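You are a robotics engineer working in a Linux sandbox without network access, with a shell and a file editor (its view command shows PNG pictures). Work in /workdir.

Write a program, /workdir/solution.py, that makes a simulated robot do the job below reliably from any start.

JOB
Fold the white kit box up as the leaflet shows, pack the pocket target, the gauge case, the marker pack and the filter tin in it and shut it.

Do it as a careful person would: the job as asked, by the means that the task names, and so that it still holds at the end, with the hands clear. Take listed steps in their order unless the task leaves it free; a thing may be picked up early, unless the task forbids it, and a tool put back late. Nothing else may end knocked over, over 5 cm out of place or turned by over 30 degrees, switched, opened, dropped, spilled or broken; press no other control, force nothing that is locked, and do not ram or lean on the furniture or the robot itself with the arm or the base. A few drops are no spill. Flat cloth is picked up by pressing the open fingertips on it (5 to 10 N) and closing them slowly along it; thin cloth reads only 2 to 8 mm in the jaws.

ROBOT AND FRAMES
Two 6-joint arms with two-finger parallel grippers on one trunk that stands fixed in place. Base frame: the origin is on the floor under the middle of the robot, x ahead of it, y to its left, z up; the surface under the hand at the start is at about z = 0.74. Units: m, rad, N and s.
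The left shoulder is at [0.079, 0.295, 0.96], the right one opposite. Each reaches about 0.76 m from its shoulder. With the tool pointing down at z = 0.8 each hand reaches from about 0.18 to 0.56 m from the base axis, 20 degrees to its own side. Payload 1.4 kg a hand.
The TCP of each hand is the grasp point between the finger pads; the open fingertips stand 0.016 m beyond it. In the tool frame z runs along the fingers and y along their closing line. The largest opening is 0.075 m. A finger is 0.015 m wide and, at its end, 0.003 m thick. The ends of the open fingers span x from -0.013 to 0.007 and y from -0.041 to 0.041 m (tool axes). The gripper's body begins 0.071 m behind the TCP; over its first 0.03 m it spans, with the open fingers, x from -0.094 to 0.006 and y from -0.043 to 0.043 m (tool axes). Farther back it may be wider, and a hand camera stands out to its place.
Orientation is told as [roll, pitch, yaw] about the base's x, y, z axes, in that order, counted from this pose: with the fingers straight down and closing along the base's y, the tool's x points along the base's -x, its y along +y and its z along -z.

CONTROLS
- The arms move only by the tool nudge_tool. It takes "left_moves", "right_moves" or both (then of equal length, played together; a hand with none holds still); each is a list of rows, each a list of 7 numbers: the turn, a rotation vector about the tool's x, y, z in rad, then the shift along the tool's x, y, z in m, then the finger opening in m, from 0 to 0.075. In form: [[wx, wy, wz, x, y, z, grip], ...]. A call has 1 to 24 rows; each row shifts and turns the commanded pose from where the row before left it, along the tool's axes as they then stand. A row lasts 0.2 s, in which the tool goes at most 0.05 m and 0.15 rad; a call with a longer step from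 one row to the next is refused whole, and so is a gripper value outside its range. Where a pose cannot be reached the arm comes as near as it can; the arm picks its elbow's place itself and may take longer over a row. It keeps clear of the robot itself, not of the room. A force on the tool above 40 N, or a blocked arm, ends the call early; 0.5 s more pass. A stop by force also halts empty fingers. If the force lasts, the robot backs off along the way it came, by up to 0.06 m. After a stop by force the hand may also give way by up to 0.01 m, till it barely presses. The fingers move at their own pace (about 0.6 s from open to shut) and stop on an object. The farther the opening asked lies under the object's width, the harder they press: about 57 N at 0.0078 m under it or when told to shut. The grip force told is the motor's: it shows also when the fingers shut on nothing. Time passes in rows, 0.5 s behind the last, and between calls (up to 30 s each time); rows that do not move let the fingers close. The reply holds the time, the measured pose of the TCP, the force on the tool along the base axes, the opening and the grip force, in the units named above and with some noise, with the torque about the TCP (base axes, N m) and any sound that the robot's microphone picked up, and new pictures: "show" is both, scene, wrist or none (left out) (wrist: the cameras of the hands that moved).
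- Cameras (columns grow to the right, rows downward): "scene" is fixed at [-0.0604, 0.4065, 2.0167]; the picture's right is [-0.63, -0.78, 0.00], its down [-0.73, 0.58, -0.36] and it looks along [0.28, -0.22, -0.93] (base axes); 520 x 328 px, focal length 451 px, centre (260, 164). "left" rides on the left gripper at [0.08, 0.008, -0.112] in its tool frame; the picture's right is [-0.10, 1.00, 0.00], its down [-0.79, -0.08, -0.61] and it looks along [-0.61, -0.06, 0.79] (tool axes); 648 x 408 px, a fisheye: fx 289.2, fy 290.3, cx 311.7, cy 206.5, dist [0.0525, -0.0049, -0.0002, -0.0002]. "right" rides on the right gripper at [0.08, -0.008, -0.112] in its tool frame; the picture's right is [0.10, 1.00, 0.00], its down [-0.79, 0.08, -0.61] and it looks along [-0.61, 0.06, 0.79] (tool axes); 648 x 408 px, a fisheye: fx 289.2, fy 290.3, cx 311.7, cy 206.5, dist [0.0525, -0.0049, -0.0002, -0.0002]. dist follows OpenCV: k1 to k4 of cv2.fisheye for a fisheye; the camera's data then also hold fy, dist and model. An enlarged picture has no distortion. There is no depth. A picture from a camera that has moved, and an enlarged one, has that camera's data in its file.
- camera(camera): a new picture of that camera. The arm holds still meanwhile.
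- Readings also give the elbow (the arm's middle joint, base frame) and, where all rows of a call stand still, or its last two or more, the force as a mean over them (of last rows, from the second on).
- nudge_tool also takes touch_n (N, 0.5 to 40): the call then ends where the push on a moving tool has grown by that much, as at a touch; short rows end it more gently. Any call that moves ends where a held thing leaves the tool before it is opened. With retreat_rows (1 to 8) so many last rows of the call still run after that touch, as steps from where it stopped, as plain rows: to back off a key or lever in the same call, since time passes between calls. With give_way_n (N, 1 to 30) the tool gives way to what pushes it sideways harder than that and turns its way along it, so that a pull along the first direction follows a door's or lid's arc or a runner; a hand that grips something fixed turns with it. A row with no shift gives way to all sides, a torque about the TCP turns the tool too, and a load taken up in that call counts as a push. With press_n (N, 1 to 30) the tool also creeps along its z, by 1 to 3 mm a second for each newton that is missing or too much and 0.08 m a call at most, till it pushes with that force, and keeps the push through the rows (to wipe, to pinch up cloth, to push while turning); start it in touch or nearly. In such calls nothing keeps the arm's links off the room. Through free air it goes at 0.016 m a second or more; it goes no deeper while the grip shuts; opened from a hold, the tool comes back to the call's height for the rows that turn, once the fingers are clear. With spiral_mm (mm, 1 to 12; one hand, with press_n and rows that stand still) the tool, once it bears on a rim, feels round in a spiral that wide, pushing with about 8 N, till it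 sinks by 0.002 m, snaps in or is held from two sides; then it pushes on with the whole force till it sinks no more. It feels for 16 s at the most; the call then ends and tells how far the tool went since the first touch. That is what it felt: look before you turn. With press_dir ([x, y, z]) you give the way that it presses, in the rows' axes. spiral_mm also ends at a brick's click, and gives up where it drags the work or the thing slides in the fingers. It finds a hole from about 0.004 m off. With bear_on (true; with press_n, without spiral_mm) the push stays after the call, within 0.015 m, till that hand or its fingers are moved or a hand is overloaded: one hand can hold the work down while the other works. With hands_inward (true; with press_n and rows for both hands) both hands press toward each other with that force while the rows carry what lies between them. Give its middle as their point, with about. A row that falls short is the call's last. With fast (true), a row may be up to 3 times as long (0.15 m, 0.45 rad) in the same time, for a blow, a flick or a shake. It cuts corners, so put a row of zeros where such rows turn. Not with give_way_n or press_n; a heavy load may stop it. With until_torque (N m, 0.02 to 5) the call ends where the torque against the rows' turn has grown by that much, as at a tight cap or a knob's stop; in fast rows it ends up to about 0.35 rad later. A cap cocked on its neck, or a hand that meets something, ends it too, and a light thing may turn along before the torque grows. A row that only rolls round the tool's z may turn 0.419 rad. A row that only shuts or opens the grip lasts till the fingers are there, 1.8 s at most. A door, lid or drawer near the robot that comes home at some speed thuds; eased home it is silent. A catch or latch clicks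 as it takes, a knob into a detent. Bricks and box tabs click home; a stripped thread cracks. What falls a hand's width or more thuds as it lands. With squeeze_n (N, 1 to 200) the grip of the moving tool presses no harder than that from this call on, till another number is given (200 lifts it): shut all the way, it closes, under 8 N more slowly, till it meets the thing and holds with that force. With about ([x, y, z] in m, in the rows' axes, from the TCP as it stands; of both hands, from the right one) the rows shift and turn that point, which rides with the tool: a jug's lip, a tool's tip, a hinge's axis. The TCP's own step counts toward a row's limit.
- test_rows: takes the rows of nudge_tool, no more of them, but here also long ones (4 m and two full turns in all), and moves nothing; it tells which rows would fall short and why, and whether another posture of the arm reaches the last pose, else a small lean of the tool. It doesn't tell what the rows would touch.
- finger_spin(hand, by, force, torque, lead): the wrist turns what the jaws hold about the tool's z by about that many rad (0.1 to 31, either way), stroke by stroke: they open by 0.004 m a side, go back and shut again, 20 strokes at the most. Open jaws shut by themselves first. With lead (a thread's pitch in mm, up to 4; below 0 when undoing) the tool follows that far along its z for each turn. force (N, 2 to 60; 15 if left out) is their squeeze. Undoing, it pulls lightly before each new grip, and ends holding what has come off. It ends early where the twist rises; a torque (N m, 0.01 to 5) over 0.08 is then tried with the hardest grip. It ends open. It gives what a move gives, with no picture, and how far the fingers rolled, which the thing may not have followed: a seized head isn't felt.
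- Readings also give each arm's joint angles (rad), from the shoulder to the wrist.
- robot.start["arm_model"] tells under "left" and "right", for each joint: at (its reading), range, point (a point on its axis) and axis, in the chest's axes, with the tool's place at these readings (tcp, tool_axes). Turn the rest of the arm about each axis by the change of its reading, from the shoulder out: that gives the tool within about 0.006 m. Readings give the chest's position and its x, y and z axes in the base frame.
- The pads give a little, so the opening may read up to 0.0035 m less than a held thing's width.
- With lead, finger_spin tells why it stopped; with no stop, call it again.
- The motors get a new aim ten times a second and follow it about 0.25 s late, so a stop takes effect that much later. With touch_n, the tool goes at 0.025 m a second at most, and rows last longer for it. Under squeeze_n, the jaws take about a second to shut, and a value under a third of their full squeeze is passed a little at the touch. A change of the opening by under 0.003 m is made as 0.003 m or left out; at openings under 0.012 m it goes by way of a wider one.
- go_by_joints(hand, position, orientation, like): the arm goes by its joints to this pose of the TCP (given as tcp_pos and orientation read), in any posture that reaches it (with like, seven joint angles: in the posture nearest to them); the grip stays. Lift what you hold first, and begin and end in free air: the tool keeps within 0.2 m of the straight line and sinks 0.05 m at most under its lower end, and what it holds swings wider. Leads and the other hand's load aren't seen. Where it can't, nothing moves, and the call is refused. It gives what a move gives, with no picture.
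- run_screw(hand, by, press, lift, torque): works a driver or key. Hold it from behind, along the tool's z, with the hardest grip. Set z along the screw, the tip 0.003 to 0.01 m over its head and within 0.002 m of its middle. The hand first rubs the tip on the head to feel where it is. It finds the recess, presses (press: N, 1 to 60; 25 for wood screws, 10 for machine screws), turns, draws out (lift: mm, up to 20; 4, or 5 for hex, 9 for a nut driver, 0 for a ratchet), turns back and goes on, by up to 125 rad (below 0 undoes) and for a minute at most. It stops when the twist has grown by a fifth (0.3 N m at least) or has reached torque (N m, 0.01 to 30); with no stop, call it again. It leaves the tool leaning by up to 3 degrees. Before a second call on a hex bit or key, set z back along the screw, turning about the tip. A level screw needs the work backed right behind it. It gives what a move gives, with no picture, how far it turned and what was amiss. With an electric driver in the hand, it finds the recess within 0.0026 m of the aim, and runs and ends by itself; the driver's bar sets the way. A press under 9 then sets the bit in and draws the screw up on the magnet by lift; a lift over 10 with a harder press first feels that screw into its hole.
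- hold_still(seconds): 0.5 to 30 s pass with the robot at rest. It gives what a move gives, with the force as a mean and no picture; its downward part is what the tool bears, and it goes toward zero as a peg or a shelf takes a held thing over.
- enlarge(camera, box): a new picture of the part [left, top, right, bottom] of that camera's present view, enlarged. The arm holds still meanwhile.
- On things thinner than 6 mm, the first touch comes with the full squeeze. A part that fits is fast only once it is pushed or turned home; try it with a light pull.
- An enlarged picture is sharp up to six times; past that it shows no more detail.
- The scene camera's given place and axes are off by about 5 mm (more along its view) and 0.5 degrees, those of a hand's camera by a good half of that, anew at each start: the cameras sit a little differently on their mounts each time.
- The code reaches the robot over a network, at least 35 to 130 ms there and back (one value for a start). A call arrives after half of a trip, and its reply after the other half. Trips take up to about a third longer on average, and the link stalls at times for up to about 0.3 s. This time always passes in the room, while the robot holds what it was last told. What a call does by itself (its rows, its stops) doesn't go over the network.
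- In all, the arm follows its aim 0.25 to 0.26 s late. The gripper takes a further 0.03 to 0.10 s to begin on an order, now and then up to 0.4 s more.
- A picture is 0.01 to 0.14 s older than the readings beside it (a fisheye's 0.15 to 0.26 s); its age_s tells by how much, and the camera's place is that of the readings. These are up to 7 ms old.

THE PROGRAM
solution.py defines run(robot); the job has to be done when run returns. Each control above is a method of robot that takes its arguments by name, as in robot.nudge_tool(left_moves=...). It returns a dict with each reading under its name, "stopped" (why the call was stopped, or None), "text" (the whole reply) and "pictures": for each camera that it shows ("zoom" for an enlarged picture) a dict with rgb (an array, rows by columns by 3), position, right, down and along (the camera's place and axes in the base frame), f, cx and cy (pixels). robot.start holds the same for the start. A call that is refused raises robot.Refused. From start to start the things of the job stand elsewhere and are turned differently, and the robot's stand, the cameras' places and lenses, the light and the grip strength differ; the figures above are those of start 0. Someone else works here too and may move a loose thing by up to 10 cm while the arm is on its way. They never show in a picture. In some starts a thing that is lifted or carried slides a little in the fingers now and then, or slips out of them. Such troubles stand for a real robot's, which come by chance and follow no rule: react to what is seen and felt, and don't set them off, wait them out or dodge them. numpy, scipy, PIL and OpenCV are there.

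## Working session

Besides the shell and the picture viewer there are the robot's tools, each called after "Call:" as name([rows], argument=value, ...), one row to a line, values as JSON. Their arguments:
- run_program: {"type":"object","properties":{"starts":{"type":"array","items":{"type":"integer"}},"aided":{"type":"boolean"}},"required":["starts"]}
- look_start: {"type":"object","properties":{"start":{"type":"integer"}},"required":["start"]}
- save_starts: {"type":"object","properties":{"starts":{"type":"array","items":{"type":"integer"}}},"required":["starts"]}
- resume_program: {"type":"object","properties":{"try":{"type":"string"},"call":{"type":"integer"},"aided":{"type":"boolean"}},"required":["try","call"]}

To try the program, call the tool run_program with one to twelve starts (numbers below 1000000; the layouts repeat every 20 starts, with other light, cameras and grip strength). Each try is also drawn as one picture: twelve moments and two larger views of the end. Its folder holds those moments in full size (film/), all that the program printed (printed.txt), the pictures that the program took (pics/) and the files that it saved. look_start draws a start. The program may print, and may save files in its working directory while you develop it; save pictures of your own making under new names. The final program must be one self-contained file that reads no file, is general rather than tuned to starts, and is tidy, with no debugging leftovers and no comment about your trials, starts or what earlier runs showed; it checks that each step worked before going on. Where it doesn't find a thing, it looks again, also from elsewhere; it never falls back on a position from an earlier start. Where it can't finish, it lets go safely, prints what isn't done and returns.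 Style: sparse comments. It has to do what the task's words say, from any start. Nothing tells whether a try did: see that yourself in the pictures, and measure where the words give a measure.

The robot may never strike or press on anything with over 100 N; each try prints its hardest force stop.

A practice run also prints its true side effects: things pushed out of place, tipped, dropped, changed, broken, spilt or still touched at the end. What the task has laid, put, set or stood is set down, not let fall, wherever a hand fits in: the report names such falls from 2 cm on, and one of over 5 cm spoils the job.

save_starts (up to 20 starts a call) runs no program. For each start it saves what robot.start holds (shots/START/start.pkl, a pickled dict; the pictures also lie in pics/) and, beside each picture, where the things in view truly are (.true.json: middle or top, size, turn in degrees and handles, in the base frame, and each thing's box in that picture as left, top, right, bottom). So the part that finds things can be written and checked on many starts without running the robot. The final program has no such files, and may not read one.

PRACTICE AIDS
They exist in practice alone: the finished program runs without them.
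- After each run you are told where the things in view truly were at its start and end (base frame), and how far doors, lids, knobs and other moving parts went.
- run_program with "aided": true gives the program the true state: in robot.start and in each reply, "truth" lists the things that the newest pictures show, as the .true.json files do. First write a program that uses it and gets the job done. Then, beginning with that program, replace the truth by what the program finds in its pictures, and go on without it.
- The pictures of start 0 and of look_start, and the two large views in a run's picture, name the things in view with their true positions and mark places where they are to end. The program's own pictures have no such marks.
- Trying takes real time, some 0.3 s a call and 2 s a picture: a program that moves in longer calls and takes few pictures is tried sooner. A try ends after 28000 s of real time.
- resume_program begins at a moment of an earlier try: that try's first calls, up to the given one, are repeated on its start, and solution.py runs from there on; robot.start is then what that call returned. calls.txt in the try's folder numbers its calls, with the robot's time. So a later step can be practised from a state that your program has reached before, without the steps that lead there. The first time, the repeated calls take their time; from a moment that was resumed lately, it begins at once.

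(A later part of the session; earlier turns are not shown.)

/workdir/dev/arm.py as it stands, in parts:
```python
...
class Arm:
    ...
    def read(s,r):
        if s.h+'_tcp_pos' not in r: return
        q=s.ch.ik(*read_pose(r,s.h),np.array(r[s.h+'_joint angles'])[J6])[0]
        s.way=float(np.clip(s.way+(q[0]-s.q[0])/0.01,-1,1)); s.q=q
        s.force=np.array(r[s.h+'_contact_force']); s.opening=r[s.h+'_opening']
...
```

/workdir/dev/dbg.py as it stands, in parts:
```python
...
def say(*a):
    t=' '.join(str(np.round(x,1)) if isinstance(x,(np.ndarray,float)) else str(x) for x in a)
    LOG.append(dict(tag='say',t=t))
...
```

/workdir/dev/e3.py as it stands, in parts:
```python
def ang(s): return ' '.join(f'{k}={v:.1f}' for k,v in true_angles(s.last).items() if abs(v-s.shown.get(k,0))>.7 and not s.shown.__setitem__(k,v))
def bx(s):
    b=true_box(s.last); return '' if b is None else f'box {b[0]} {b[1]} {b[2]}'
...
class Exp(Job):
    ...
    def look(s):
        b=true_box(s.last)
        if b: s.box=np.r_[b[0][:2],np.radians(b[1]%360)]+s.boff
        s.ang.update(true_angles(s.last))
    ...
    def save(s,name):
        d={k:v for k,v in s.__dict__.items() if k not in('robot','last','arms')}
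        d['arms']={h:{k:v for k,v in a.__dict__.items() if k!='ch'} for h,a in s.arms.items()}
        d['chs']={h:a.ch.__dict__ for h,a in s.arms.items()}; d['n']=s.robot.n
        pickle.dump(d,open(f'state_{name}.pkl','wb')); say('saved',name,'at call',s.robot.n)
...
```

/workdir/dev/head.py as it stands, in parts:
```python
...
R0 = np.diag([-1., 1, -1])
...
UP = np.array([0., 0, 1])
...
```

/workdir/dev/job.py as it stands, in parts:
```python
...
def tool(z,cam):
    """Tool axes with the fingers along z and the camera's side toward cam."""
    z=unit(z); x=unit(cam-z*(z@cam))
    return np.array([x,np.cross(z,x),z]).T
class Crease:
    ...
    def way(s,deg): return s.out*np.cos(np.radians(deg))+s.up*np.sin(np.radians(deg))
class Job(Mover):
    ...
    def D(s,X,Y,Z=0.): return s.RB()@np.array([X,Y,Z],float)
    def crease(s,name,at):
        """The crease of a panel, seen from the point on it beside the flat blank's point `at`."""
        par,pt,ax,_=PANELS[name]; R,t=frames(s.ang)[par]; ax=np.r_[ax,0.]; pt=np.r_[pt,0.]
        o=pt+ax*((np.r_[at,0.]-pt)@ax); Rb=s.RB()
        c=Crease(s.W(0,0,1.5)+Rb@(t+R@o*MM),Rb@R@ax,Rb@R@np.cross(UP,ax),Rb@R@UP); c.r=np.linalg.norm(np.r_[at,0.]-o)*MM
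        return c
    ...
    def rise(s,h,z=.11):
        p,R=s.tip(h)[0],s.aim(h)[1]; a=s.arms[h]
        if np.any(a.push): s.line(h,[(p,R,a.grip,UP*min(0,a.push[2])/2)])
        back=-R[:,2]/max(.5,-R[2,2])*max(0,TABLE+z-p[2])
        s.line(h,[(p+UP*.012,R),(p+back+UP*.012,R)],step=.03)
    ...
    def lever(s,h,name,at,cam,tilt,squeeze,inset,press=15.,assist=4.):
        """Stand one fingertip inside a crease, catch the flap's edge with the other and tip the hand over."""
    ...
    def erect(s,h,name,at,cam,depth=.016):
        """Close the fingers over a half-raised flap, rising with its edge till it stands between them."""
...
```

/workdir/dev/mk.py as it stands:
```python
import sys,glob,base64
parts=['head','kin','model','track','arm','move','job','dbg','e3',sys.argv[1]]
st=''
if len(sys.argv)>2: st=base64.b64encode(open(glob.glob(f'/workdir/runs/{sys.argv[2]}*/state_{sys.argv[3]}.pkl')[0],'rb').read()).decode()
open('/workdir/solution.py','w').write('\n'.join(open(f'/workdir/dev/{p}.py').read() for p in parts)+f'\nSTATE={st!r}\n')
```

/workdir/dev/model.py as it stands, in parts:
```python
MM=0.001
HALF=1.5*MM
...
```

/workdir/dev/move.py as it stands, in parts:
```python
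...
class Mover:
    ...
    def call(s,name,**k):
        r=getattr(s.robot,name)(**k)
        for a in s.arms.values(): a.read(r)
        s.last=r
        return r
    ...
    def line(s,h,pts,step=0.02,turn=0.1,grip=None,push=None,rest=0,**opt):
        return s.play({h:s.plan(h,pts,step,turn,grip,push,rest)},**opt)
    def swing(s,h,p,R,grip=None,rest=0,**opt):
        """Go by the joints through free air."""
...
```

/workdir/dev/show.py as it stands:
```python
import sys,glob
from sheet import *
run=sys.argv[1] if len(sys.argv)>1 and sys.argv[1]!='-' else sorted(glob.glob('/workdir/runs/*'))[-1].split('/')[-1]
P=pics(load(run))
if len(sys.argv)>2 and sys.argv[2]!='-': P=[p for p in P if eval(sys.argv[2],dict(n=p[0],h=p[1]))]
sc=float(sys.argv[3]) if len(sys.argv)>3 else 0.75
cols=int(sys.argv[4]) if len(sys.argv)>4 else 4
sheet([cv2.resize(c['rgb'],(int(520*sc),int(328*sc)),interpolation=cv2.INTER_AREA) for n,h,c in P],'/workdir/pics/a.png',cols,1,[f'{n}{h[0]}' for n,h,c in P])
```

```bash
cd /workdir/dev && cat arm.py move.py job.py
```

```text
CAL_SIG=np.r_[[.05]*6,[.004,.006,.012,.02],[.003],[.003]*3,[.006]*3,[.012]*2,[.015,.015,.008]]
LINK_MASS=np.array([1.4,1.0,.45,.4,.65])
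class Arm:
    """One arm: its readings, its commanded pose, and a model of where the tool truly is."""
    def __init__(s,start,h):
        s.h=h; s.ch=Chain(start,h); s.cal=np.zeros(len(CAL_SIG))
        s.q=np.array(start[h+'_joint angles'])[J6]; s.way=0.
        s.read(start); s.cmd=read_pose(start,h); s.grip=start[h+'_opening']
        pc,Rc=cam_pose(start['pictures'][h]); p,R=s.cmd
        s.mount=(R.T@(pc-p),R.T@Rc)
    def read(s,r):
        if s.h+'_tcp_pos' not in r: return
        q=s.ch.ik(*read_pose(r,s.h),np.array(r[s.h+'_joint angles'])[J6])[0]
        s.way=float(np.clip(s.way+(q[0]-s.q[0])/0.01,-1,1)); s.q=q
        s.force=np.array(r[s.h+'_contact_force']); s.opening=r[s.h+'_opening']
    def load(s,q):
        p,R,P,A=s.ch.fk(q)
        com=np.vstack([(P[1:5]+P[2:6])/2,p+R@[-.044,0,-.1]])
        m=np.cumsum((com*LINK_MASS[:,None])[::-1],0)[::-1]-np.cumsum(LINK_MASS[::-1])[::-1,None]*P[1:]
        return -9.81*(A[1:5,0]*m[:4,1]-A[1:5,1]*m[:4,0])-[7.5,4.5,.6,0]
    def slip(s,q,cal,way=0.,load=None):
        d=cal[:6].copy(); d[1:5]+=cal[6:10]*(s.load(q) if load is None else load); d[0]+=cal[10]*way
        return d
    def true(s,q=None,cal=None,way=None,load=None):
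        q=s.q if q is None else q; cal=s.cal if cal is None else cal
        p,R,_,_=s.ch.fk(q+s.slip(q,cal,s.way if way is None else way,load))
        K=skew([cal[17],cal[18],0]); Q=np.eye(3)+K+K@K/2
        return s.ch.pt[0]+Q@(p-s.ch.pt[0])+cal[19:22],Q@R
    def camera(s,q=None,cal=None,way=None,load=None):
        cal=s.cal if cal is None else cal
        p,R=s.true(q,cal,way,load)
        return p+R@(s.mount[0]+cal[11:14]),R@rv(cal[14:17])@s.mount[1]
    def solve(s,p,R,q=None):
        """Joint readings at which the tool truly has this pose, and how far that falls short."""
        q=s.q if q is None else q
        Q=rv([-s.cal[17],-s.cal[18],0]); p=s.ch.pt[0]+Q@(p-s.ch.pt[0]-s.cal[19:22]); R=Q@R
        d=s.slip(q,s.cal)
        qt,e=s.ch.ik(p,R,q+d,free=True)
        q=qt-s.slip(qt-d,s.cal)
        return q,e+0.2*np.maximum(0,np.maximum(s.ch.lo+.03-q,q-s.ch.hi+.03)).sum()+0.2*max(0,0.42-q[2])
def calibrate(arms,shots,box):
    """Fit both arms' errors and the blank's pose to camera poses seen on the flat blank."""
    n=len(CAL_SIG); hs=list(arms)
    def res(x):
        out=[x[:2*n]]; b=np.r_[x[-3:-1],TABLE+HALF]; Rb=rv([0,0,x[-1]])
        for h,q,way,load,p,R,W in shots:
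            i=hs.index(h)*n
            pc,Rc=arms[h].camera(q,x[i:i+n]*CAL_SIG,way,load)
            out.append(W@np.r_[Rb.T@(pc-b)-p,vr(Rb.T@Rc@R.T)])
        return np.concatenate(out)
    x=np.r_[np.concatenate([arms[h].cal/CAL_SIG for h in hs]),box]
    f=least_squares(res,x,x_scale=np.r_[np.ones(2*n),.02,.02,.05],loss='soft_l1',f_scale=2,max_nfev=12)
    for i,h in enumerate(hs): arms[h].cal=f.x[i*n:i*n+n]*CAL_SIG
    return f.x[-3:],f.fun[2*n:].reshape(-1,6)
TIP=np.array([0,0,0.0143])
KP=np.array([80.,80,80,10,10,10])
ZERO=np.zeros(6)
def wrench(F): return np.r_[F,ZERO][:6]
class Fault(Exception):
    pass
def between(a,b,f):
    return a[0]+f*(b[0]-a[0]),rv(f*vr(b[1]@a[1].T))@a[1]
class Mover:
    def __init__(s,robot):
        s.robot=robot; s.arms={h:Arm(robot.start,h) for h in ('left','right')}
        for a in s.arms.values(): s.rebase(a)
    def rebase(s,a):
        a.goal=a.q.copy(); a.qc=a.q.copy(); a.lead=np.zeros(6); a.push=ZERO
    def call(s,name,**k):
        r=getattr(s.robot,name)(**k)
        for a in s.arms.values(): a.read(r)
        s.last=r
        return r
    def aim(s,h):
        p,R=s.arms[h].true(s.arms[h].goal,way=0.)
        return p+R@TIP,R
    def tip(s,h):
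        p,R=s.arms[h].true()
        return p+R@TIP,R
    def joints(s,h,poses,q=None):
        a=s.arms[h]; out=[]; q=a.q if q is None else q; worst=0
        for p,R in poses:
            q,e=a.solve(p-R@TIP,R,q); out.append(q); worst=max(worst,e)
        return out,worst
    def lag(s,a,q):
        load=np.abs(a.load(q)[:2]+[7.5,4.5])
        return np.r_[.0039,.0031+.00138*load[0],.0031+.00125*load[1],.0105,.009,.0075]
    def play(s,plans,**opt):
        """Run rows {hand: [(joints, grip, push)]}, ahead of the joints' friction and give; False if cut short."""
        n=max(len(v) for v in plans.values()); rows={}; ends={}
        for h,plan in plans.items():
            a=s.arms[h]; p0,Ra=a.cmd; rows[h]=[]; ends[h]=[]; q0=a.goal; lead=a.lead
            for q,g,F in plan+plan[-1:]*(n-len(plan)):
                lead=np.clip(lead+(q-q0)/0.0007,-1,1); q0=q
                p,R,P,A=a.ch.fk(q)
                qc=np.clip(q+lead*s.lag(a,q)+(np.cross(A,p+R@TIP-P)@F[:3]+A@F[3:])/KP,a.ch.lo+.005,a.ch.hi-.005)
                p,R=a.ch.fk(qc)[:2]; w=vr(Ra.T@R); d=Ra.T@(p-p0)
                k=min(1,.148/max(np.linalg.norm(w),1e-9),.049/max(np.linalg.norm(d),1e-9))
                p0,Ra=p0+Ra@d*k,Ra@rv(w*k)
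                rows[h].append([float(v) for v in (*w*k,*d*k,g)]); ends[h].append(((p0,Ra),qc,q,lead,F,g))
        for i in range(0,n,24):
            r=s.call('nudge_tool',**{h+'_moves':rows[h][i:i+24] for h in rows},**(opt if i+24>=n else {k:v for k,v in opt.items() if k!='show'}))
            early=r['stopped'] or 'out of reach' in r['text']
            for h in rows:
                a=s.arms[h]; a.cmd,a.qc,a.goal,a.lead,a.push,a.grip=ends[h][i:i+24][-1]
                if early: a.cmd=read_pose(r,h); s.rebase(a)
            if early and 'touch_n' not in opt: raise Fault(r['stopped'] or [t for t in r['text'].split('\n') if 'out of reach' in t][0])
            if early: return False
        return True
    def plan(s,h,pts,step=0.02,turn=0.1,grip=None,push=None,rest=0):
        """Rows along straight lines of the fingertips through pts: (p, R[, grip[, push]])."""
        a=s.arms[h]; cur=s.aim(h); g0=a.grip if grip is None else grip; F0=a.push; poses=[]; more=[]
        for w in pts:
            g=w[2] if len(w)>2 else g0; F=wrench(w[3] if len(w)>3 else ZERO if push is None else push)
            n=int(max(np.linalg.norm(w[0]-cur[0])/step,np.linalg.norm(vr(w[1]@cur[1].T))/turn,np.linalg.norm((F-F0)[:3])/5)-1e-6)+1
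            for f in np.arange(1,n+1)/n:
                poses.append(between(cur,w,f)); more.append((g0+f*(g-g0),F0+f*(F-F0)))
            cur=w; g0=g; F0=F
        qs,e=s.joints(h,poses,a.goal)
        if e>0.002: raise Fault(f'the {h} hand cannot reach {np.round(pts[-1][0],3)} ({e:.3f})')
        rows=[(q,*m) for q,m in zip(qs,more)]
        return rows+rows[-1:]*rest
    def line(s,h,pts,step=0.02,turn=0.1,grip=None,push=None,rest=0,**opt):
        return s.play({h:s.plan(h,pts,step,turn,grip,push,rest)},**opt)
    def swing(s,h,p,R,grip=None,rest=0,**opt):
        """Go by the joints through free air."""
        a=s.arms[h]; q0=a.goal
        q1,e=s.reach(h,p,R)
        if e>0.002: raise Fault(f'the {h} hand cannot reach {np.round(p,3)} ({e:.3f})')
        path=[a.ch.fk(q0+f*(q1-q0))[:2] for f in np.linspace(0,1,9)]
        n=int(8*max(max(np.linalg.norm(u[0]-v[0])/0.04,np.linalg.norm(vr(u[1]@v[1].T))/0.135) for u,v in zip(path,path[1:])))+1
        rows=[(q0+f*(q1-q0),a.grip if grip is None else grip,ZERO) for f in np.arange(1,n+1)/n]
        s.play({h:rows+rows[-1:]*rest},**opt); s.resync(h)
    def resync(s,h):
        """In free air, take a lasting offset of the joints for an error of the commanded pose."""
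        a=s.arms[h]; (p,R),(pg,Rg)=a.ch.fk(a.q)[:2],a.ch.fk(a.goal)[:2]
        if np.linalg.norm(p-pg)>.0045 or np.linalg.norm(vr(R@Rg.T))>.03:
            say('resync',h,(p-pg)/MM,np.degrees(vr(R@Rg.T)))
            a.qc=a.qc+a.q-a.goal; a.goal=a.q.copy(); a.cmd=a.ch.fk(a.qc)[:2]
    def reach(s,h,p,R):
        a=s.arms[h]; d=p-a.ch.pt[0]; az=np.arctan2(d[1],d[0])
        roll=np.arctan2(-R[1,0]+R[0,1]*-1,-R[0,0]+R[1,1])-az; roll=(roll+np.pi)%(2*np.pi)-np.pi
        q=np.array([az*a.ch.ax[0,2],.6,1.7,.7,1.57,np.clip(roll*(1 if h=='left' else -1),-2,2)])
        return a.solve(p-R@TIP,R,q)
    def felt(s,h):
        """The push of the tip, from how far the joints stand off their command."""
        a=s.arms[h]; p,R,P,A=a.ch.fk(a.q); lag=s.lag(a,a.q)
        J=np.cross(A,p+R@TIP-P)/(KP*lag)[:,None]
        return np.linalg.lstsq(J,(a.qc-a.q)/lag-a.lead,rcond=None)[0]
def unit(v): return np.asarray(v,float)/np.linalg.norm(v)
def tool(z,cam):
    """Tool axes with the fingers along z and the camera's side toward cam."""
    z=unit(z); x=unit(cam-z*(z@cam))
    return np.array([x,np.cross(z,x),z]).T
class Crease:
    def __init__(s,o,ax,out,up): s.o,s.ax,s.out,s.up=o,ax,out,up
    def way(s,deg): return s.out*np.cos(np.radians(deg))+s.up*np.sin(np.radians(deg))
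class Job(Mover):
    def RB(s): return rv([0,0,s.box[2]])
    def W(s,X,Y,Z=0.): return np.r_[s.box[:2],TABLE]+s.RB()@np.array([X,Y,Z])*MM
    def B(s,p): return s.RB().T@(p-np.r_[s.box[:2],TABLE])/MM
    def D(s,X,Y,Z=0.): return s.RB()@np.array([X,Y,Z],float)
    def crease(s,name,at):
        """The crease of a panel, seen from the point on it beside the flat blank's point `at`."""
        par,pt,ax,_=PANELS[name]; R,t=frames(s.ang)[par]; ax=np.r_[ax,0.]; pt=np.r_[pt,0.]
        o=pt+ax*((np.r_[at,0.]-pt)@ax); Rb=s.RB()
        c=Crease(s.W(0,0,1.5)+Rb@(t+R@o*MM),Rb@R@ax,Rb@R@np.cross(UP,ax),Rb@R@UP); c.r=np.linalg.norm(np.r_[at,0.]-o)*MM
        return c
    def upright(s,h,pts,spin=0.,least=0.):
        """The steepest tool, leaning toward its own arm, that reaches all these points."""
        d=np.mean(pts,0)-s.arms[h].ch.pt[0]
        for tilt in np.arange(least,56,5.):
            R=rz(np.degrees(np.arctan2(d[1],d[0])))@ry(-tilt)@rz(spin)@R0
            if all(s.reach(h,p+.03*unit(d*[1,1,0])+UP*.03,R)[1]<.001 for p in pts): return R
        raise Fault(f'the {h} hand cannot reach {np.round(pts[0],3)}')
    def rise(s,h,z=.11):
        p,R=s.tip(h)[0],s.aim(h)[1]; a=s.arms[h]
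        if np.any(a.push): s.line(h,[(p,R,a.grip,UP*min(0,a.push[2])/2)])
        back=-R[:,2]/max(.5,-R[2,2])*max(0,TABLE+z-p[2])
        s.line(h,[(p+UP*.012,R),(p+back+UP*.012,R)],step=.03)
    def press(s,h,p,R,force):
        s.swing(h,p+UP*.09,R,grip=0)
        p=p+UP*.006*np.hypot(*R[:2,2])
        s.line(h,[(p+UP*.004,R),(p,R,0,-UP*3),(p,R,0,force)],step=.015)
    def park(s,h):
        s.swing(h,np.r_[.28,-.25,.92] if h=='right' else np.r_[.3,.46,.92],R0)
    def lever(s,h,name,at,cam,tilt,squeeze,inset,press=15.,assist=4.):
        """Stand one fingertip inside a crease, catch the flap's edge with the other and tip the hand over."""
        c=s.crease(name,at); a=s.arms[h]; A=c.o-c.out*inset+UP*HALF; first=max(0.,s.ang.get(name,0.))
        degs=np.arange(first,120); edge=np.array([c.o+c.r*c.way(t)-HALF*c.way(t+90)-A for t in degs])
        e=edge[0]@c.way(88); phis=np.degrees(np.arctan2(edge@UP,edge@c.out)-np.arcsin(e/np.linalg.norm(edge,axis=1)))
        span=np.sqrt((edge**2).sum(1)-e*e); wide=min(.075,span[0]+.009)
        def pose(phi,d,grip,F=np.zeros(3),M=0.,dz=0.):
            mid=A+c.way(phi)*d/2+UP*dz
            return mid,tool(-c.way(phi+90),cam),grip,np.r_[F,np.cross(A-mid,F)*np.clip((phi+2)/3,0,1)+c.ax*M]
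        def lifted(phi,load=1.):
            F=-UP*press-c.out*assist*np.clip(1.5-phi/20,0,1)
            return pose(phi,np.interp(phi,phis,span),0.,F,.3*load*min(1,(np.interp(phi,phis,degs)-first)/19))
        s.swing(h,*pose(-2,wide,0,dz=.07)[:2],grip=wide)
        s.play({h:s.plan(h,[pose(-2,wide,wide,dz=.004)],rest=1)},squeeze_n=squeeze)
        s.line(h,[pose(-2,wide,wide,-UP*2)]*2+[pose(-2,wide,wide,-UP*press)])
        s.line(h,[lifted(-2)],grip=0,rest=5); o0=a.opening; f0=s.last[h+'_grasp_force']
        s.line(h,[lifted(t) for t in np.linspace(-2,tilt,6)[1:]],turn=.13)
        held=a.opening>np.interp(tilt,phis,span)-.012 and s.last[h+'_grasp_force']>3
        say('lever',name,first,tilt,'open',o0/MM,span[0]/MM,a.opening/MM,np.interp(tilt,phis,span)/MM,'grip',f0,s.last[h+'_grasp_force'],a.force,ang(s))
        p,R,_,F=lifted(max(0,tilt-16),0)
        s.line(h,[(p,R,0.,F*.6)] if held else [(p,R,.075,F*.3)],turn=.13)
        s.line(h,[(p,R,.075,-UP*3)],grip=.075,rest=2,squeeze_n=200)
        s.line(h,[(p-R[:,2]*.06,R)],step=.03)
        return held
    def erect(s,h,name,at,cam,depth=.016):
        """Close the fingers over a half-raised flap, rising with its edge till it stands between them."""
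        c=s.crease(name,at); a=s.arms[h]; first=min(80,s.ang[name]); R=tool(-UP,cam)
        e=min(depth,c.r*np.sin(np.radians(first))-.002)
        def pose(deg,more=0.,V=5.,dz=0.):
            t=np.radians(deg); d=e/np.tan(t)+.003/np.sin(t)
            return c.o+c.r*c.way(deg)+c.out*(HALF*np.sin(t)-d/2)+UP*(dz-e),R,min(.075,d+more),np.r_[-UP*V,c.ax*.3*min(1,(deg-first)/20)]
        s.swing(h,*pose(first,dz=.07)[:2],grip=pose(first,.03)[2])
        s.line(h,[pose(first,.03,0,.003)],rest=1,squeeze_n=200); stf(s,h,'at')
        s.line(h,[pose(first,.03,2),pose(first,.01,5),pose(first,-.002,7)],rest=1); stf(s,h,f'in {a.opening:.4f}')
        s.line(h,[pose(t,-.004) for t in np.linspace(first,90,9)[1:]],rest=2); stf(s,h,f'up {a.opening:.4f}')
        return c,(s.tip(h)[0]-c.o)@UP
    def overfold(s,h,name,at,cam,lean,last,hold=0):
        c,r=s.erect(h,name,at,cam); a=s.arms[h]
        c.o=c.o+c.out*((s.tip(h)[0]-c.o)@c.out)
        P=lambda deg:(c.o+c.way(deg)*r,tool(-c.way(deg),cam),0.,np.r_[-UP*3,c.ax*.3])
        s.line(h,[P(t) for t in np.linspace(90,90+lean,4)[1:]],step=.006,turn=.1); stf(s,h,'turned')
        def Q(deg,tilt,F=1.,d=.016,more=0.):
            O=c.o+c.way(deg)*(r+more)-c.way(deg+90)*HALF; al=np.radians(np.clip((185-deg)/2.3,0,30)); mid=O-c.way(tilt)*d/2
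            F=F*.28/r/np.sin(np.radians(deg-90)+al)*(-UP*np.cos(al)-c.out*np.sin(al))
            return mid,tool(-c.way(90+tilt),cam),d,np.r_[F,np.cross(O-mid,F)]
        s.line(h,[Q(90+lean+3,lean)]); stf(s,h,'open')
        for f in (.33,.67,1): s.line(h,[Q(90+lean+f*(last-90-lean),lean*(1-f))],step=.004,turn=.1); stf(s,h,'push')
        s.line(h,[Q(last,0,1.4)],rest=2); stf(s,h,'flat')
        if hold: s.call('hold_still',seconds=hold)
        s.line(h,[Q(150,0,.6),Q(125,0,.3,more=.004),Q(110,0,0,more=.02),Q(100,0,0,more=.05)],step=.008); stf(s,h,'off')
```

```bash
cd /workdir/dev && cat dbg.py e3.py y4.py dry.py last.sh txt.py
```

```text
import pickle
LOG=[]
class Spy:
    def __init__(s,robot):
        s._r=robot; s.start=robot.start; s.Refused=robot.Refused; s.n=0; s.job=None
        LOG.append(dict(tag='start',r=robot.start))
    def __getattr__(s,name):
        def f(**k):
            r=getattr(s._r,name)(**k); s.n+=1
            LOG.append(dict(tag=name,k=k,r=r,n=s.n))
            return r
        return f
def note(tag,**k):
    LOG.append(dict(tag='note',what=tag,**k))
def say(*a):
    t=' '.join(str(np.round(x,1)) if isinstance(x,(np.ndarray,float)) else str(x) for x in a)
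    LOG.append(dict(tag='say',t=t))
def dump():
    for e in LOG:
        if 'r' in e:
            e['r']=dict(e['r']); e['r']['pictures']={h:{**c,'rgb':cv2.imencode('.jpg',c['rgb'],[cv2.IMWRITE_JPEG_QUALITY,97])[1]} for h,c in e['r'].get('pictures',{}).items()}
    pickle.dump(LOG,open('log.pkl','wb'))
    open('say.txt','w').write('\n'.join(e['t'] for e in LOG if e['tag']=='say')+'\n')
SHORT={'right side':'sideR','left side':'sideL','right front ear':'fearR','left front ear':'fearL','right back ear':'bearR','left back ear':'bearL','front wall':'front','wall top':'top','inner wall':'inner','back wall':'back','lid':'lid','lid flap':'flap','right lid wing':'wingR','left lid wing':'wingL'}
def true_angles(r):
    return {SHORT[t['name'][14:]]:t['now'] for t in r.get('truth',[]) if t['name'][14:] in SHORT and 'now' in t}
def true_box(r):
    b=[t for t in r.get('truth',[]) if t['name']=='white kit box']
    return (b[0]['centre'],b[0]['yaw'],b[0]['tilt']) if b else None
def ang(s): return ' '.join(f'{k}={v:.1f}' for k,v in true_angles(s.last).items() if abs(v-s.shown.get(k,0))>.7 and not s.shown.__setitem__(k,v))
def bx(s):
    b=true_box(s.last); return '' if b is None else f'box {b[0]} {b[1]} {b[2]}'
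def stf(s,h,tag='',w=None):
    t,R=s.tip(h); c,Rc=s.aim(h); a=s.arms[h]; o=oc=np.zeros(3)
    if w is not None: sg=np.sign((s.RB()@w)@R[:,1]); o=R[:,1]*sg*a.opening/2; oc=Rc[:,1]*sg*a.opening/2
    I=lambda v:'['+' '.join(f'{x:.0f}' for x in v)+']'
    say(tag,'tip',I(s.B(t+o)),'aim',I(s.B(c+oc)),'F',I(s.RB().T@s.felt(h)),'rot',I(np.degrees(s.RB().T@vr(R@Rc.T))),ang(s),(s.last['stopped'] or '')[:60],'SHORT'*('out of reach' in s.last['text']))
class Exp(Job):
    def shot(s,h,wide):
        a=s.arms[h]; c=s.last['pictures'][h]; pc,Rc=a.camera(); Rb=s.RB(); b=np.r_[s.box[:2],TABLE+HALF]
        f=track(View(c),Rb.T@(pc-b),Rb.T@Rc,np.diag([.02**2]*3+[.06**2]*3),{},{},(40,40,25,15,8,4,3) if wide else (15,8,4,3))
        if f is None or f['good']<80: say('no fit'); return
        s.shots.append((h,a.q,a.way,a.load(a.q),f['p'],f['R'],np.linalg.inv(np.linalg.cholesky(f['cov']+np.diag([.0005**2]*3+[.0015**2]*3)))))
        s.box,_=calibrate(s.arms,s.shots,s.box)
    def calib(s):
        b=true_box(s.robot.start); s.box=np.r_[b[0][:2],np.radians(b[1]%360)]; s.shots=[]; b0=s.box.copy(); s.ang={}; s.shown={}
        for h,other in (('left','right'),('right','left')):
            a=s.arms[h]; o=s.arms[other]
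            s.swing(other,np.r_[.3,o.ch.pt[0,1]*1.4,.95],R0)
            for k,(X,Y,Z,pit,rol,spin) in enumerate([(0,-30,130,0,0,0),(60,-60,60,0,0,-80),(-60,-20,60,-20,0,-70),(60,-100,70,0,20,80),(-40,-110,60,-15,-20,70),(0,60,70,-30,0,0),(-40,-120,60,-10,15,0)]):
                if h=='right': Y+=170+max(0,s.box[1]-.17)*800
                p=s.W(X,Y,Z); d=p-a.ch.pt[0]
                R=rz(np.degrees(np.arctan2(d[1],d[0])))@ry(pit)@rx(rol)@rz(spin)@R0
                if s.reach(h,p,R)[1]>.002: say('skip',h,k); continue
                s.swing(h,p,R,grip=.075*(k%2==0),rest=1,show='wrist'); s.shot(h,k<2)
            p,R=s.tip(h); s.line(h,[(p+UP*.08,R)])
        s.boff=s.box-b0; say('boff',s.boff*1e3)
    def look(s):
        b=true_box(s.last)
        if b: s.box=np.r_[b[0][:2],np.radians(b[1]%360)]+s.boff
        s.ang.update(true_angles(s.last))
    def peek(s,size=0.2,at=(0,0,30)):
        c=s.scene; pc,Rc=cam_pose(c); d=Rc.T@(s.W(*at)-pc); u,v=project(c,d); w=size*c['f']/d[2]
        r=s.call('enlarge',camera='scene',box=[int(max(0,u-w)),int(max(0,v-w*.63)),int(min(520,u+w)),int(min(328,v+w*.63))])
    def save(s,name):
        d={k:v for k,v in s.__dict__.items() if k not in('robot','last','arms')}
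        d['arms']={h:{k:v for k,v in a.__dict__.items() if k!='ch'} for h,a in s.arms.items()}
        d['chs']={h:a.ch.__dict__ for h,a in s.arms.items()}; d['n']=s.robot.n
        pickle.dump(d,open(f'state_{name}.pkl','wb')); say('saved',name,'at call',s.robot.n)
def run(robot):
    import base64,traceback
    np.set_printoptions(suppress=True)
    spy=Spy(robot)
    if STATE:
        d=pickle.loads(base64.b64decode(STATE)); s=Exp.__new__(Exp); s.robot=spy; s.last=robot.start; spy.n=d.pop('n'); arms=d.pop('arms'); chs=d.pop('chs'); s.__dict__.update(d); s.arms={}
        for h in arms:
            a=s.arms[h]=Arm.__new__(Arm); a.__dict__.update(arms[h]); a.ch=Chain.__new__(Chain); a.ch.__dict__.update(chs[h]); a.push=wrench(a.push)
    else:
        s=Exp(spy); s.scene={k:v for k,v in robot.start['pictures']['scene'].items() if k!='rgb'}
    try:
        if not STATE: s.calib(); s.save('cal')
        main(s)
    except Exception: say(traceback.format_exc()[-500:])
    dump()
def main(s):
    s.swing('right',np.r_[.3,-.3,.95],R0); s.swing('left',np.r_[.3,.5,.95],R0); s.call('camera',camera='scene')
    for name,sg in (('sideL',-1),('sideR',1)):
        for k in range(5):
            now=s.ang.get(name,0)
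            if now>14: break
            try: s.lever('left',name,(sg*139,-10),s.D(0,-1),*((30,16,.003) if now<4 else (28,17,.015)))
            except Fault as e: say(s.robot.n,str(e)[-120:]); s.rise('left')
            s.look(); say('   ',s.ang[name],bx(s))
        try: s.overfold('left',name,(sg*139,-10),s.D(0,-1),40 if sg<0 else 30,175)
        except Fault as e: say(s.robot.n,str(e)[-120:]); s.rise('left')
        s.look(); say(s.ang[name],bx(s)); s.save(name)
import sys,os,pickle,numpy as np,runpy,json,glob
os.chdir('/tmp')
G={}; exec(compile(open('/workdir/solution.py').read(),'solution.py','exec'),G)
n=int(sys.argv[1])%20 if len(sys.argv)>1 else 12
start=pickle.load(open(f'/workdir/shots/{n}/start.pkl','rb'))
class Mock:
    class Refused(Exception):pass
    def __init__(s): s.start=start
    def __getattr__(s,n): return lambda **k:dict(stopped=None,text='every row is in reach',pictures=start['pictures'])
orig=G['Mover'].play
def play(s,plans,**k):
    r=orig(s,plans,**k)
    for a in s.arms.values(): a.q=a.goal.copy(); a.opening=max(a.grip,.002); a.force=np.zeros(3); s.last.update({a.h+'_grasp_force':0})
    return r
G['Mover'].play=play
G['Exp'].look=lambda s,*a,**k:None
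def calib(s):
    b=[t for f in glob.glob(f'/workdir/shots/{n}/pics/*.true.json') for t in json.load(open(f))['things'] if t['name']=='white kit box'][0]
    s.box=np.r_[b['centre'][:2],np.radians(b['yaw']%360)]; s.ang={}; s.shown={}; s.boff=np.zeros(3)
G['Exp'].calib=calib
G['run'](Mock())
t=open('/tmp/say.txt').read()
print(t[-600:] if 'Error' in t or 'Fault' in t else 'dry ok')
#!/bin/bash
date +%T; d=$(ls -d /workdir/runs/* | tail -1); cat $d/say.txt; cd /workdir/dev; python3 show.py - "${1:-n>0}" ${2:-0.6} ${3:-5} 2>&1 | tail -1
from lib import *
import sys
L=load(sys.argv[1] if sys.argv[1]!='-' else sorted(glob.glob('/workdir/runs/*'))[-1].split('/')[-1])
keys=('time_s','left_','right_','chest','left joints','right joints','truth','pic')
for e in L:
    if 'r' in e and e.get('n') and (len(sys.argv)<3 or eval(sys.argv[2],dict(n=e['n']))):
        t=[l for l in e['r']['text'].split('\n') if not l.startswith(keys)]
        if t: print(e['n'],' | '.join(t)[:400])
```

```bash
cd /workdir/dev && sed -i 's/R,min(.075,d+more),np.r_/R,float(np.clip(d+more,0,.075)),np.r_/' job.py && python3 mk.py y4 026 cal && cat /workdir/runs/031_start13/say.txt
```

```text
lever sideL 0.0 30 open 53.8 50.6 12.0 49.3 grip 14.9 0.1 [-0.3 -1.1 10.1] sideL=5.1
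    5.1 box [0.402, 0.173, 0.741] 176.0 0
lever sideL 5.1 28 open 58.5 62.4 42.4 58.6 grip 15.5 0.0 [ 0.3 -1.8 11.7] 
    5.3 box [0.4, 0.173, 0.741] 176.0 0
lever sideL 5.3 28 open 61.9 62.3 48.1 58.5 grip 14.1 0.0 [ 1.5 -0.4 10.4] sideL=12.6
    12.6 box [0.396, 0.172, 0.741] 176.0 0
lever sideL 12.6 28 open 56.4 61.4 42.9 56.6 grip 8.6 15.3 [ 4.4 -0.5  9.2] sideL=42.5
    16.4 box [0.389, 0.171, 0.741] 176.0 0
at tip [-111 -8 6] aim [-113 -10 7] F [0 -0 1] rot [-0 0 -0] sideL=16.4  
in 0.0486 tip [-110 -8 3] aim [-113 -10 4] F [-0 -0 -7] rot [0 -1 -0] sideL=18.6  
s[h][i:i+24] for h in rows},**(opt if i+24>=n else {k:v for k,v in opt.items() if k!='show'}))
  File "solution.py", line 286, in call
    r=getattr(s.robot,name)(**k)
  File "solution.py", line 463, in f
    r=getattr(s._r,name)(**k); s.n+=1
           ~~~~~~~~~~~~^^
Refused: -0.0009999999999999992 is not a number from 0 to 0.075
```

Call:
resume_program(try="026_start13", call=16, aided=true)

```text
start 13: the program ran to its end; ended at 172 s after 81 calls; force stops 0; side effects: none; picture: runs/032_start13/film.png
truly, at the start (base frame, m): white kit box middle [0.402, 0.173, 0.741], turned 176.0 degrees; pocket target middle [0.343, -0.234, 0.752], turned -90.0 degrees; white kit box inside top [0.402, 0.171, 0.743], turned 176.0 degrees; gauge case middle [0.343, -0.31, 0.754], turned -90.0 degrees; marker pack middle [0.447, -0.234, 0.753], turned -90.0 degrees; filter tin middle [0.447, -0.31, 0.753], turned -90.0 degrees; kit goods tray middle [0.395, -0.272, 0.746], turned -90.0 degrees; white kit box lid flap middle [0.377, -0.144, 0.741], turned to 0.0 degrees (shut 90.0, open 0.0); white kit box right back ear middle [0.278, 0.072, 0.741], turned to 0.0 degrees (shut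 90.0, open 0.0); white kit box right lid wing middle [0.28, -0.038, 0.741], turned to 0.0 degrees (shut 90.0, open 0.0); white kit box right side middle [0.287, 0.182, 0.741], turned to 0.0 degrees (shut 90.0, open 0.0); white kit box back wall middle [0.393, 0.062, 0.741], turned to -0.0 degrees (shut 90.0, open 0.0); white kit box lid middle [0.385, -0.043, 0.741], turned to 0.0 degrees (shut 90.0, open 0.0); white kit box left lid wing middle [0.49, -0.054, 0.741], turned to 0.0 degrees (shut 90.0, open 0.0); white kit box right front ear middle [0.296, 0.294, 0.741], turned to -0.0 degrees (shut 90.0, open 0.0); white kit box left back ear middle [0.509, 0.054, 0.741], turned to 0.0 degrees (shut 90.0, open 0.0)
truly, at the end (base frame, m): white kit box middle [0.425, 0.159, 0.742], turned 173.0 degrees; pocket target middle [0.343, -0.234, 0.752], turned -90.0 degrees; white kit box inside top [0.425, 0.158, 0.743], turned 173.0 degrees; gauge case middle [0.343, -0.31, 0.754], turned -90.0 degrees; marker pack middle [0.447, -0.234, 0.753], turned -90.0 degrees; filter tin middle [0.447, -0.31, 0.753], turned -90.0 degrees; white kit box right side middle [0.323, 0.172, 0.763], turned to 61.6 degrees (shut 90.0, open 0.0); white kit box right front ear middle [0.337, 0.284, 0.763], turned to 0.1 degrees (shut 90.0, open 0.0); white kit box right back ear middle [0.31, 0.063, 0.763], turned to 0.1 degrees (shut 90.0, open 0.0); white kit box front wall middle [0.439, 0.269, 0.742], turned to 0.1 degrees (shut 90.0, open 0.0); white kit box back wall middle [0.412, 0.049, 0.742], turned to -0.0 degrees (shut 90.0, open 0.0); white kit box wall top middle [0.442, 0.297, 0.742], turned to -0.1 degrees (shut 90.0, open 0.0); white kit box inner wall middle [0.445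, 0.323, 0.742], turned to -0.1 degrees (shut 90.0, open 0.0); kit goods tray middle [0.395, -0.272, 0.746], turned -90.0 degrees; white kit box right lid wing middle [0.294, -0.045, 0.742], turned to 0.1 degrees (shut 90.0, open 0.0); white kit box left side middle [0.54, 0.145, 0.744], turned to 7.1 degrees (shut 90.0, open 0.0)
truly, parts that move: white kit box lid flap turns from 90 (shut) to 0 (open) degrees: 0 at the start, 0 to 0 on the way, 0 at the end; white kit box right back ear turns from 90 (shut) to 0 (open) degrees: 0 at the start, 0 to 0.2 on the way, 0.1 at the end; white kit box right lid wing turns from 90 (shut) to 0 (open) degrees: 0 at the start, 0 to 0.1 on the way, 0.1 at the end; white kit box right side turns from 90 (shut) to 0 (open) degrees: 0 at the start, 0 to 118.9 on the way, 61.6 at the end; white kit box back wall turns from 90 (shut) to 0 (open) degrees: -0 at the start, -0 to 0.1 on the way, -0 at the end; white kit box lid turns from 90 (shut) to 0 (open) degrees: 0 at the start, 0 to 0 on the way, 0 at the end; white kit box left lid wing turns from 90 (shut) to 0 (open) degrees: 0 at the start, 0 to 0.1 on the way, 0.1 at the end; white kit box right front ear turns from 90 (shut) to 0 (open) degrees: -0 at the start, -0 to 0.3 on the way, 0.1 at the end
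```

```bash
cd /workdir/dev && ./last.sh
```

```text
01:41:41
lever sideL 0.0 30 open 53.8 50.6 16.9 49.3 grip 13.8 0.1 [-0.9 -1.8 11.4] sideL=4.7
    4.7 box [0.402, 0.173, 0.741] 176.0 0
lever sideL 4.7 28 open 61.6 62.4 43.2 58.7 grip 12.7 0.1 [-0.2 -0.6 14.3] 
    4.9 box [0.4, 0.172, 0.741] 176.0 0
lever sideL 4.9 28 open 63.4 62.4 41.6 58.6 grip 14.1 0.1 [ 0.1 -1.2 12.7] 
    4.9 box [0.398, 0.172, 0.741] 176.0 0
lever sideL 4.9 28 open 59.5 62.4 41.9 58.6 grip 8.8 0.0 [ 3.1 -1.4  9.9] 
    5.2 box [0.395, 0.171, 0.741] 176.0 0
lever sideL 5.2 28 open 64.7 62.4 36.4 58.6 grip 14.3 0.0 [ 1.4 -0.8 11. ] sideL=7.8
    7.8 box [0.393, 0.171, 0.741] 176.0 0
at tip [-110 -9 6] aim [-111 -10 7] F [0 -0 0] rot [-0 -0 -0]   
in 0.0528 tip [-109 -8 3] aim [-111 -10 4] F [0 -0 -6] rot [0 -0 -0] sideL=6.3  
up 0.0000 tip [-93 -8 33] aim [-92 -10 45] F [0 -0 -1] rot [0 0 -0]   
turned tip [-69 -11 19] aim [-73 -10 26] F [1 -0 0] rot [0 -1 -0]   
open tip [-50 -16 5] aim [-67 -10 20] F [2 -0 -8] rot [-1 -4 0]   
push tip [-47 -14 5] aim [-61 -10 17] F [3 0 -6] rot [-1 -3 0]   
push tip [-48 -13 4] aim [-56 -10 12] F [3 1 -6] rot [-1 -1 -0]   
push tip [-51 -14 3] aim [-54 -10 6] F [1 1 -7] rot [-1 -1 -0]   
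flat tip [-51 -14 3] aim [-54 -10 6] F [2 1 -11] rot [-1 -1 -0]   
off tip [-71 -9 81] aim [-73 -10 82] F [-0 0 1] rot [0 -0 -0]   
6.9 box [0.378, 0.172, 0.741] 176.0 0
saved sideL at call 70
lever sideR 0.1 30 open 50.4 50.6 2.9 49.3 grip 13.4 0.1 [ 2.9  0.7 10.1] sideR=7.3
    7.1 box [0.377, 0.171, 0.741] 176.0 0
lever sideR 7.1 28 open 61.6 62.2 50.2 58.1 grip 13.5 2.0 [-0.8 -0.9 11.3] sideR=36.7
    17.9 box [0.383, 0.17, 0.741] 176.0 0
at tip [112 -9 7] aim [113 -10 7] F [-0 -0 -1] rot [0 0 0] sideR=17.9  
in 0.0476 tip [112 -9 2] aim [113 -10 4] F [0 -0 -6] rot [0 0 0] sideR=18.9  
up 0.0062 tip [98 -10 34] aim [91 -10 36] F [1 0 -3] rot [-0 -1 -0] sideR=74.1 sideL=7.1  
turned tip [81 -10 32] aim [82 -10 29] F [2 0 -4] rot [0 0 -0] sideR=118.9  
open tip [50 -6 10] aim [75 -10 25] F [-3 1 -5] rot [1 6 -2] sideR=111.7  
push tip [40 -3 7] aim [68 -10 21] F [-1 -0 -3] rot [2 6 -1] sideR=100.2  
push tip [44 -3 5] aim [62 -10 14] F [-0 -0 -3] rot [2 3 -1] sideR=87.2  
push tip [46 -3 3] aim [59 -10 6] F [1 -0 -5] rot [1 3 -0] sideR=78.1  
flat tip [46 -3 3] aim [59 -10 6] F [0 -0 -9] rot [2 3 -0]   
off tip [80 -11 82] aim [78 -10 83] F [-0 -0 1] rot [-0 -0 0] sideR=61.6  
61.6 box [0.425, 0.159, 0.742] 173.0 0
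saved sideR at call 97
```

```bash
cd /workdir/dev && python3 - <<'E'
s=open('job.py').read()
i=s.index('    def lever('); j=s.index('    def erect(')
new='''    def lever(s,h,name,at,cam,last=50.,inset=.02,end=.002,press=12.,assist=2.,n=14):
        """Stand one fingertip inside a crease, catch the flap's edge with the other, and close them while the hand tips over."""
        c=s.crease(name,at); a=s.arms[h]; first=max(0.,s.ang.get(name,0.)); inset=min(inset,.068-c.r)
        edge=lambda t:c.o+c.r*c.way(t)-HALF*c.way(t+90)
        e=(edge(first)-(c.o-c.out*inset+UP*HALF))@c.way(88)
        def pose(f,more,V,dz=0.):
            t=first+f*(last-first); A=c.o-c.out*(inset+f*(end-inset))+UP*HALF; E=edge(t)-A; L=np.linalg.norm(E)
            phi=np.degrees(np.arctan2(E@UP,E@c.out)-np.arcsin(e/L)); d=np.sqrt(L*L-e*e)
            mid=A+c.way(phi)*d/2+UP*dz; F=-UP*V-c.out*assist*(more<0)
            M=np.cross(A-mid,F)*min(1,f*8)+c.ax*.3*min(1,(t-first)/19)
            return mid,tool(-c.way(phi+90),cam),float(min(.075,d+more)),np.r_[F,M]
        s.swing(h,*pose(0,0,0,.07)[:2],grip=pose(0,.008,0)[2])
        s.line(h,[pose(0,.008,0,.004)],rest=1)
        s.line(h,[pose(0,.008,2)]*2+[pose(0,.008,press)],rest=1)
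        s.line(h,[pose(0,-.003,press)],grip=pose(0,-.003,0)[2],rest=2); o0=a.opening; f0=s.last[h+'_grasp_force']
        s.line(h,[pose(f,-.004,press) for f in np.linspace(0,1,n+1)[1:]],turn=.13)
        say('lever',name,first,'open',o0/MM,pose(0,0,0)[2]/MM,a.opening/MM,pose(1,0,0)[2]/MM,'grip',f0,s.last[h+'_grasp_force'],a.force,ang(s))
        p,R,g,F=pose(1,0,press/2)
        s.line(h,[(p,R,g+.01,F*[1,1,1,.5,.5,.5]),(p,R,.075,-UP*2)],rest=1)
        s.line(h,[(p-R[:,2]*.06,R)],step=.03)
'''
open('job.py','w').write(s[:i]+new+s[j:])
E
cat > y6.py <<'E'
def main(s):
    s.swing('right',np.r_[.3,-.3,.95],R0); s.swing('left',np.r_[.3,.5,.95],R0); s.call('camera',camera='scene')
    for name,at,cam in (('sideL',(-139,-10),(0,-1)),('sideR',(139,-10),(0,-1)),('wingR',(126.4,215),(0,1)),('inner',(0,-187.1),(-1,0))):
        for k in range(3):
            now=s.ang.get(name,0)+(s.ang.get('top',0) if name=='inner' else 0)
            if now>14: break
            try: s.lever('left',name,at,s.D(*cam))
            except Fault as e: say(s.robot.n,str(e)[-120:]); s.rise('left')
            s.look(); say('   ',s.ang.get(name),ang(s),bx(s))
    s.save('lev')
E
python3 mk.py y6 && python3 dry.py 13 && python3 mk.py y6 026 cal
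```

```text
64.6 67.6 43.8 47.8 grip 0 0 [0. 0. 0.] 
30 the left hand cannot reach [0.34  0.187 0.802] (0.043)
^^^^^^^^^^^^^^^^^^^^^^^^^^^^^^^^^^^^^^^^^^^
  File "solution.py", line 340, in line
    return s.play({h:s.plan(h,pts,step,turn,grip,push,rest)},**opt)
                     ~~~~~~^^^^^^^^^^^^^^^^^^^^^^^^^^^^^^^^
  File "solution.py", line 336, in plan
    if e>0.002: raise Fault(f'the {h} hand cannot reach {np.round(pts[-1][0],3)} ({e:.3f})')
                ^^^^^^^^^^^^^^^^^^^^^^^^^^^^^^^^^^^^^^^^^^^^^^^^^^^^^^^^^^^^^^^^^^^^^^^^^^^^
Fault: the left hand cannot reach [0.39  0.184 0.862] (0.204)
```

Call:
resume_program(try="026_start13", call=16, aided=true)

```text
start 13: the program ran to its end; ended at 102 s after 31 calls; force stops 0; side effects: kit box is still touched; picture: runs/033_start13/film.png
truly, at the start (base frame, m): white kit box middle [0.402, 0.173, 0.741], turned 176.0 degrees; pocket target middle [0.343, -0.234, 0.752], turned -90.0 degrees; white kit box inside top [0.402, 0.171, 0.743], turned 176.0 degrees; gauge case middle [0.343, -0.31, 0.754], turned -90.0 degrees; marker pack middle [0.447, -0.234, 0.753], turned -90.0 degrees; filter tin middle [0.447, -0.31, 0.753], turned -90.0 degrees; kit goods tray middle [0.395, -0.272, 0.746], turned -90.0 degrees; white kit box lid flap middle [0.377, -0.144, 0.741], turned to 0.0 degrees (shut 90.0, open 0.0); white kit box right back ear middle [0.278, 0.072, 0.741], turned to 0.0 degrees (shut 90.0, open 0.0); white kit box right lid wing middle [0.28, -0.038, 0.741], turned to 0.0 degrees (shut 90.0, open 0.0); white kit box right side middle [0.287, 0.182, 0.741], turned to 0.0 degrees (shut 90.0, open 0.0); white kit box back wall middle [0.393, 0.062, 0.741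], turned to -0.0 degrees (shut 90.0, open 0.0); white kit box lid middle [0.385, -0.043, 0.741], turned to 0.0 degrees (shut 90.0, open 0.0); white kit box left lid wing middle [0.49, -0.054, 0.741], turned to 0.0 degrees (shut 90.0, open 0.0); white kit box right front ear middle [0.296, 0.294, 0.741], turned to -0.0 degrees (shut 90.0, open 0.0); white kit box left back ear middle [0.509, 0.054, 0.741], turned to 0.0 degrees (shut 90.0, open 0.0)
truly, at the end (base frame, m): white kit box middle [0.357, 0.181, 0.741], turned 176.0 degrees; pocket target middle [0.343, -0.234, 0.752], turned -90.0 degrees; white kit box inside top [0.357, 0.18, 0.743], turned 176.0 degrees; gauge case middle [0.343, -0.31, 0.754], turned -90.0 degrees; marker pack middle [0.447, -0.234, 0.753], turned -90.0 degrees; filter tin middle [0.447, -0.31, 0.753], turned -90.0 degrees; white kit box right side middle [0.242, 0.19, 0.742], turned to 0.1 degrees (shut 90.0, open 0.0); white kit box right front ear middle [0.251, 0.302, 0.742], turned to 1.1 degrees (shut 90.0, open 0.0); white kit box right back ear middle [0.234, 0.08, 0.742], turned to 0.2 degrees (shut 90.0, open 0.0); white kit box front wall middle [0.366, 0.292, 0.742], turned to 0.5 degrees (shut 90.0, open 0.0); white kit box back wall middle [0.349, 0.071, 0.742], turned to 0.0 degrees (shut 90.0, open 0.0); white kit box wall top middle [0.368, 0.319, 0.742], turned to 0.5 degrees (shut 90.0, open 0.0); white kit box inner wall middle [0.37, 0.346, 0.743], turned to 0.3 degrees (shut 90.0, open 0.0); white kit box left side middle [0.473, 0.173, 0.742], turned to 0.1 degrees (shut 90.0, open 0.0); white kit box right lid wing middle [0.236, -0.029, 0.742], turned to 0.0 degrees (shut 90.0, open 0.0); white kit box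 left front ear middle [0.481, 0.285, 0.742], turned to 0.9 degrees (shut 90.0, open 0.0)
truly, parts that move: white kit box lid flap turns from 90 (shut) to 0 (open) degrees: 0 at the start, 0 to 0 on the way, 0 at the end; white kit box right back ear turns from 90 (shut) to 0 (open) degrees: 0 at the start, 0 to 0.2 on the way, 0.2 at the end; white kit box right lid wing turns from 90 (shut) to 0 (open) degrees: 0 at the start, 0 to 0 on the way, 0 at the end; white kit box right side turns from 90 (shut) to 0 (open) degrees: 0 at the start, 0 to 0.3 on the way, 0.1 at the end; white kit box back wall turns from 90 (shut) to 0 (open) degrees: -0 at the start, -0 to 0.2 on the way, 0 at the end; white kit box lid turns from 90 (shut) to 0 (open) degrees: 0 at the start, 0 to 0 on the way, 0 at the end; white kit box left lid wing turns from 90 (shut) to 0 (open) degrees: 0 at the start, 0 to 0.2 on the way, 0.2 at the end; white kit box right front ear turns from 90 (shut) to 0 (open) degrees: -0 at the start, -0 to 1.3 on the way, 1.1 at the end
```

```bash
cd /workdir/dev && ./last.sh
```

```text
01:50:00
lever sideL 0.0 open 66.0 67.6 45.0 47.8 grip 7.0 0.1 [-10.2  -1.5  22.7] 
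    0.2  box [0.398, 0.172, 0.741] 176.0 0
lever sideL 0.2 open 66.8 67.6 43.2 47.8 grip 10.2 0.0 [-9.5 -2.  22.7] 
    0.1  box [0.393, 0.172, 0.741] 176.0 0
lever sideL 0.1 open 65.8 67.6 43.9 47.8 grip 6.4 0.1 [-10.2  -1.4  22.7] 
    0.1 fearL=1.3 front=1.0 box [0.355, 0.182, 0.742] 176.0 0
lever sideR 0.0 open 66.3 67.6 44.2 47.8 grip 8.0 0.1 [ 1.6 -1.  14.7] fearR=1.1
46 the left hand cannot reach [0.293 0.195 0.802] (0.010)
^^^^^^^^^^^^^^^^^^^^^^^^^^^^^^^^
  File "solution.py", line 340, in line
    return s.play({h:s.plan(h,pts,step,turn,grip,push,rest)},**opt)
                     ~~~~~~^^^^^^^^^^^^^^^^^^^^^^^^^^^^^^^^
  File "solution.py", line 336, in plan
    if e>0.002: raise Fault(f'the {h} hand cannot reach {np.round(pts[-1][0],3)} ({e:.3f})')
                ^^^^^^^^^^^^^^^^^^^^^^^^^^^^^^^^^^^^^^^^^^^^^^^^^^^^^^^^^^^^^^^^^^^^^^^^^^^^
<run_path>.Fault: the left hand cannot reach [0.334 0.192 0.862] (0.074)
```

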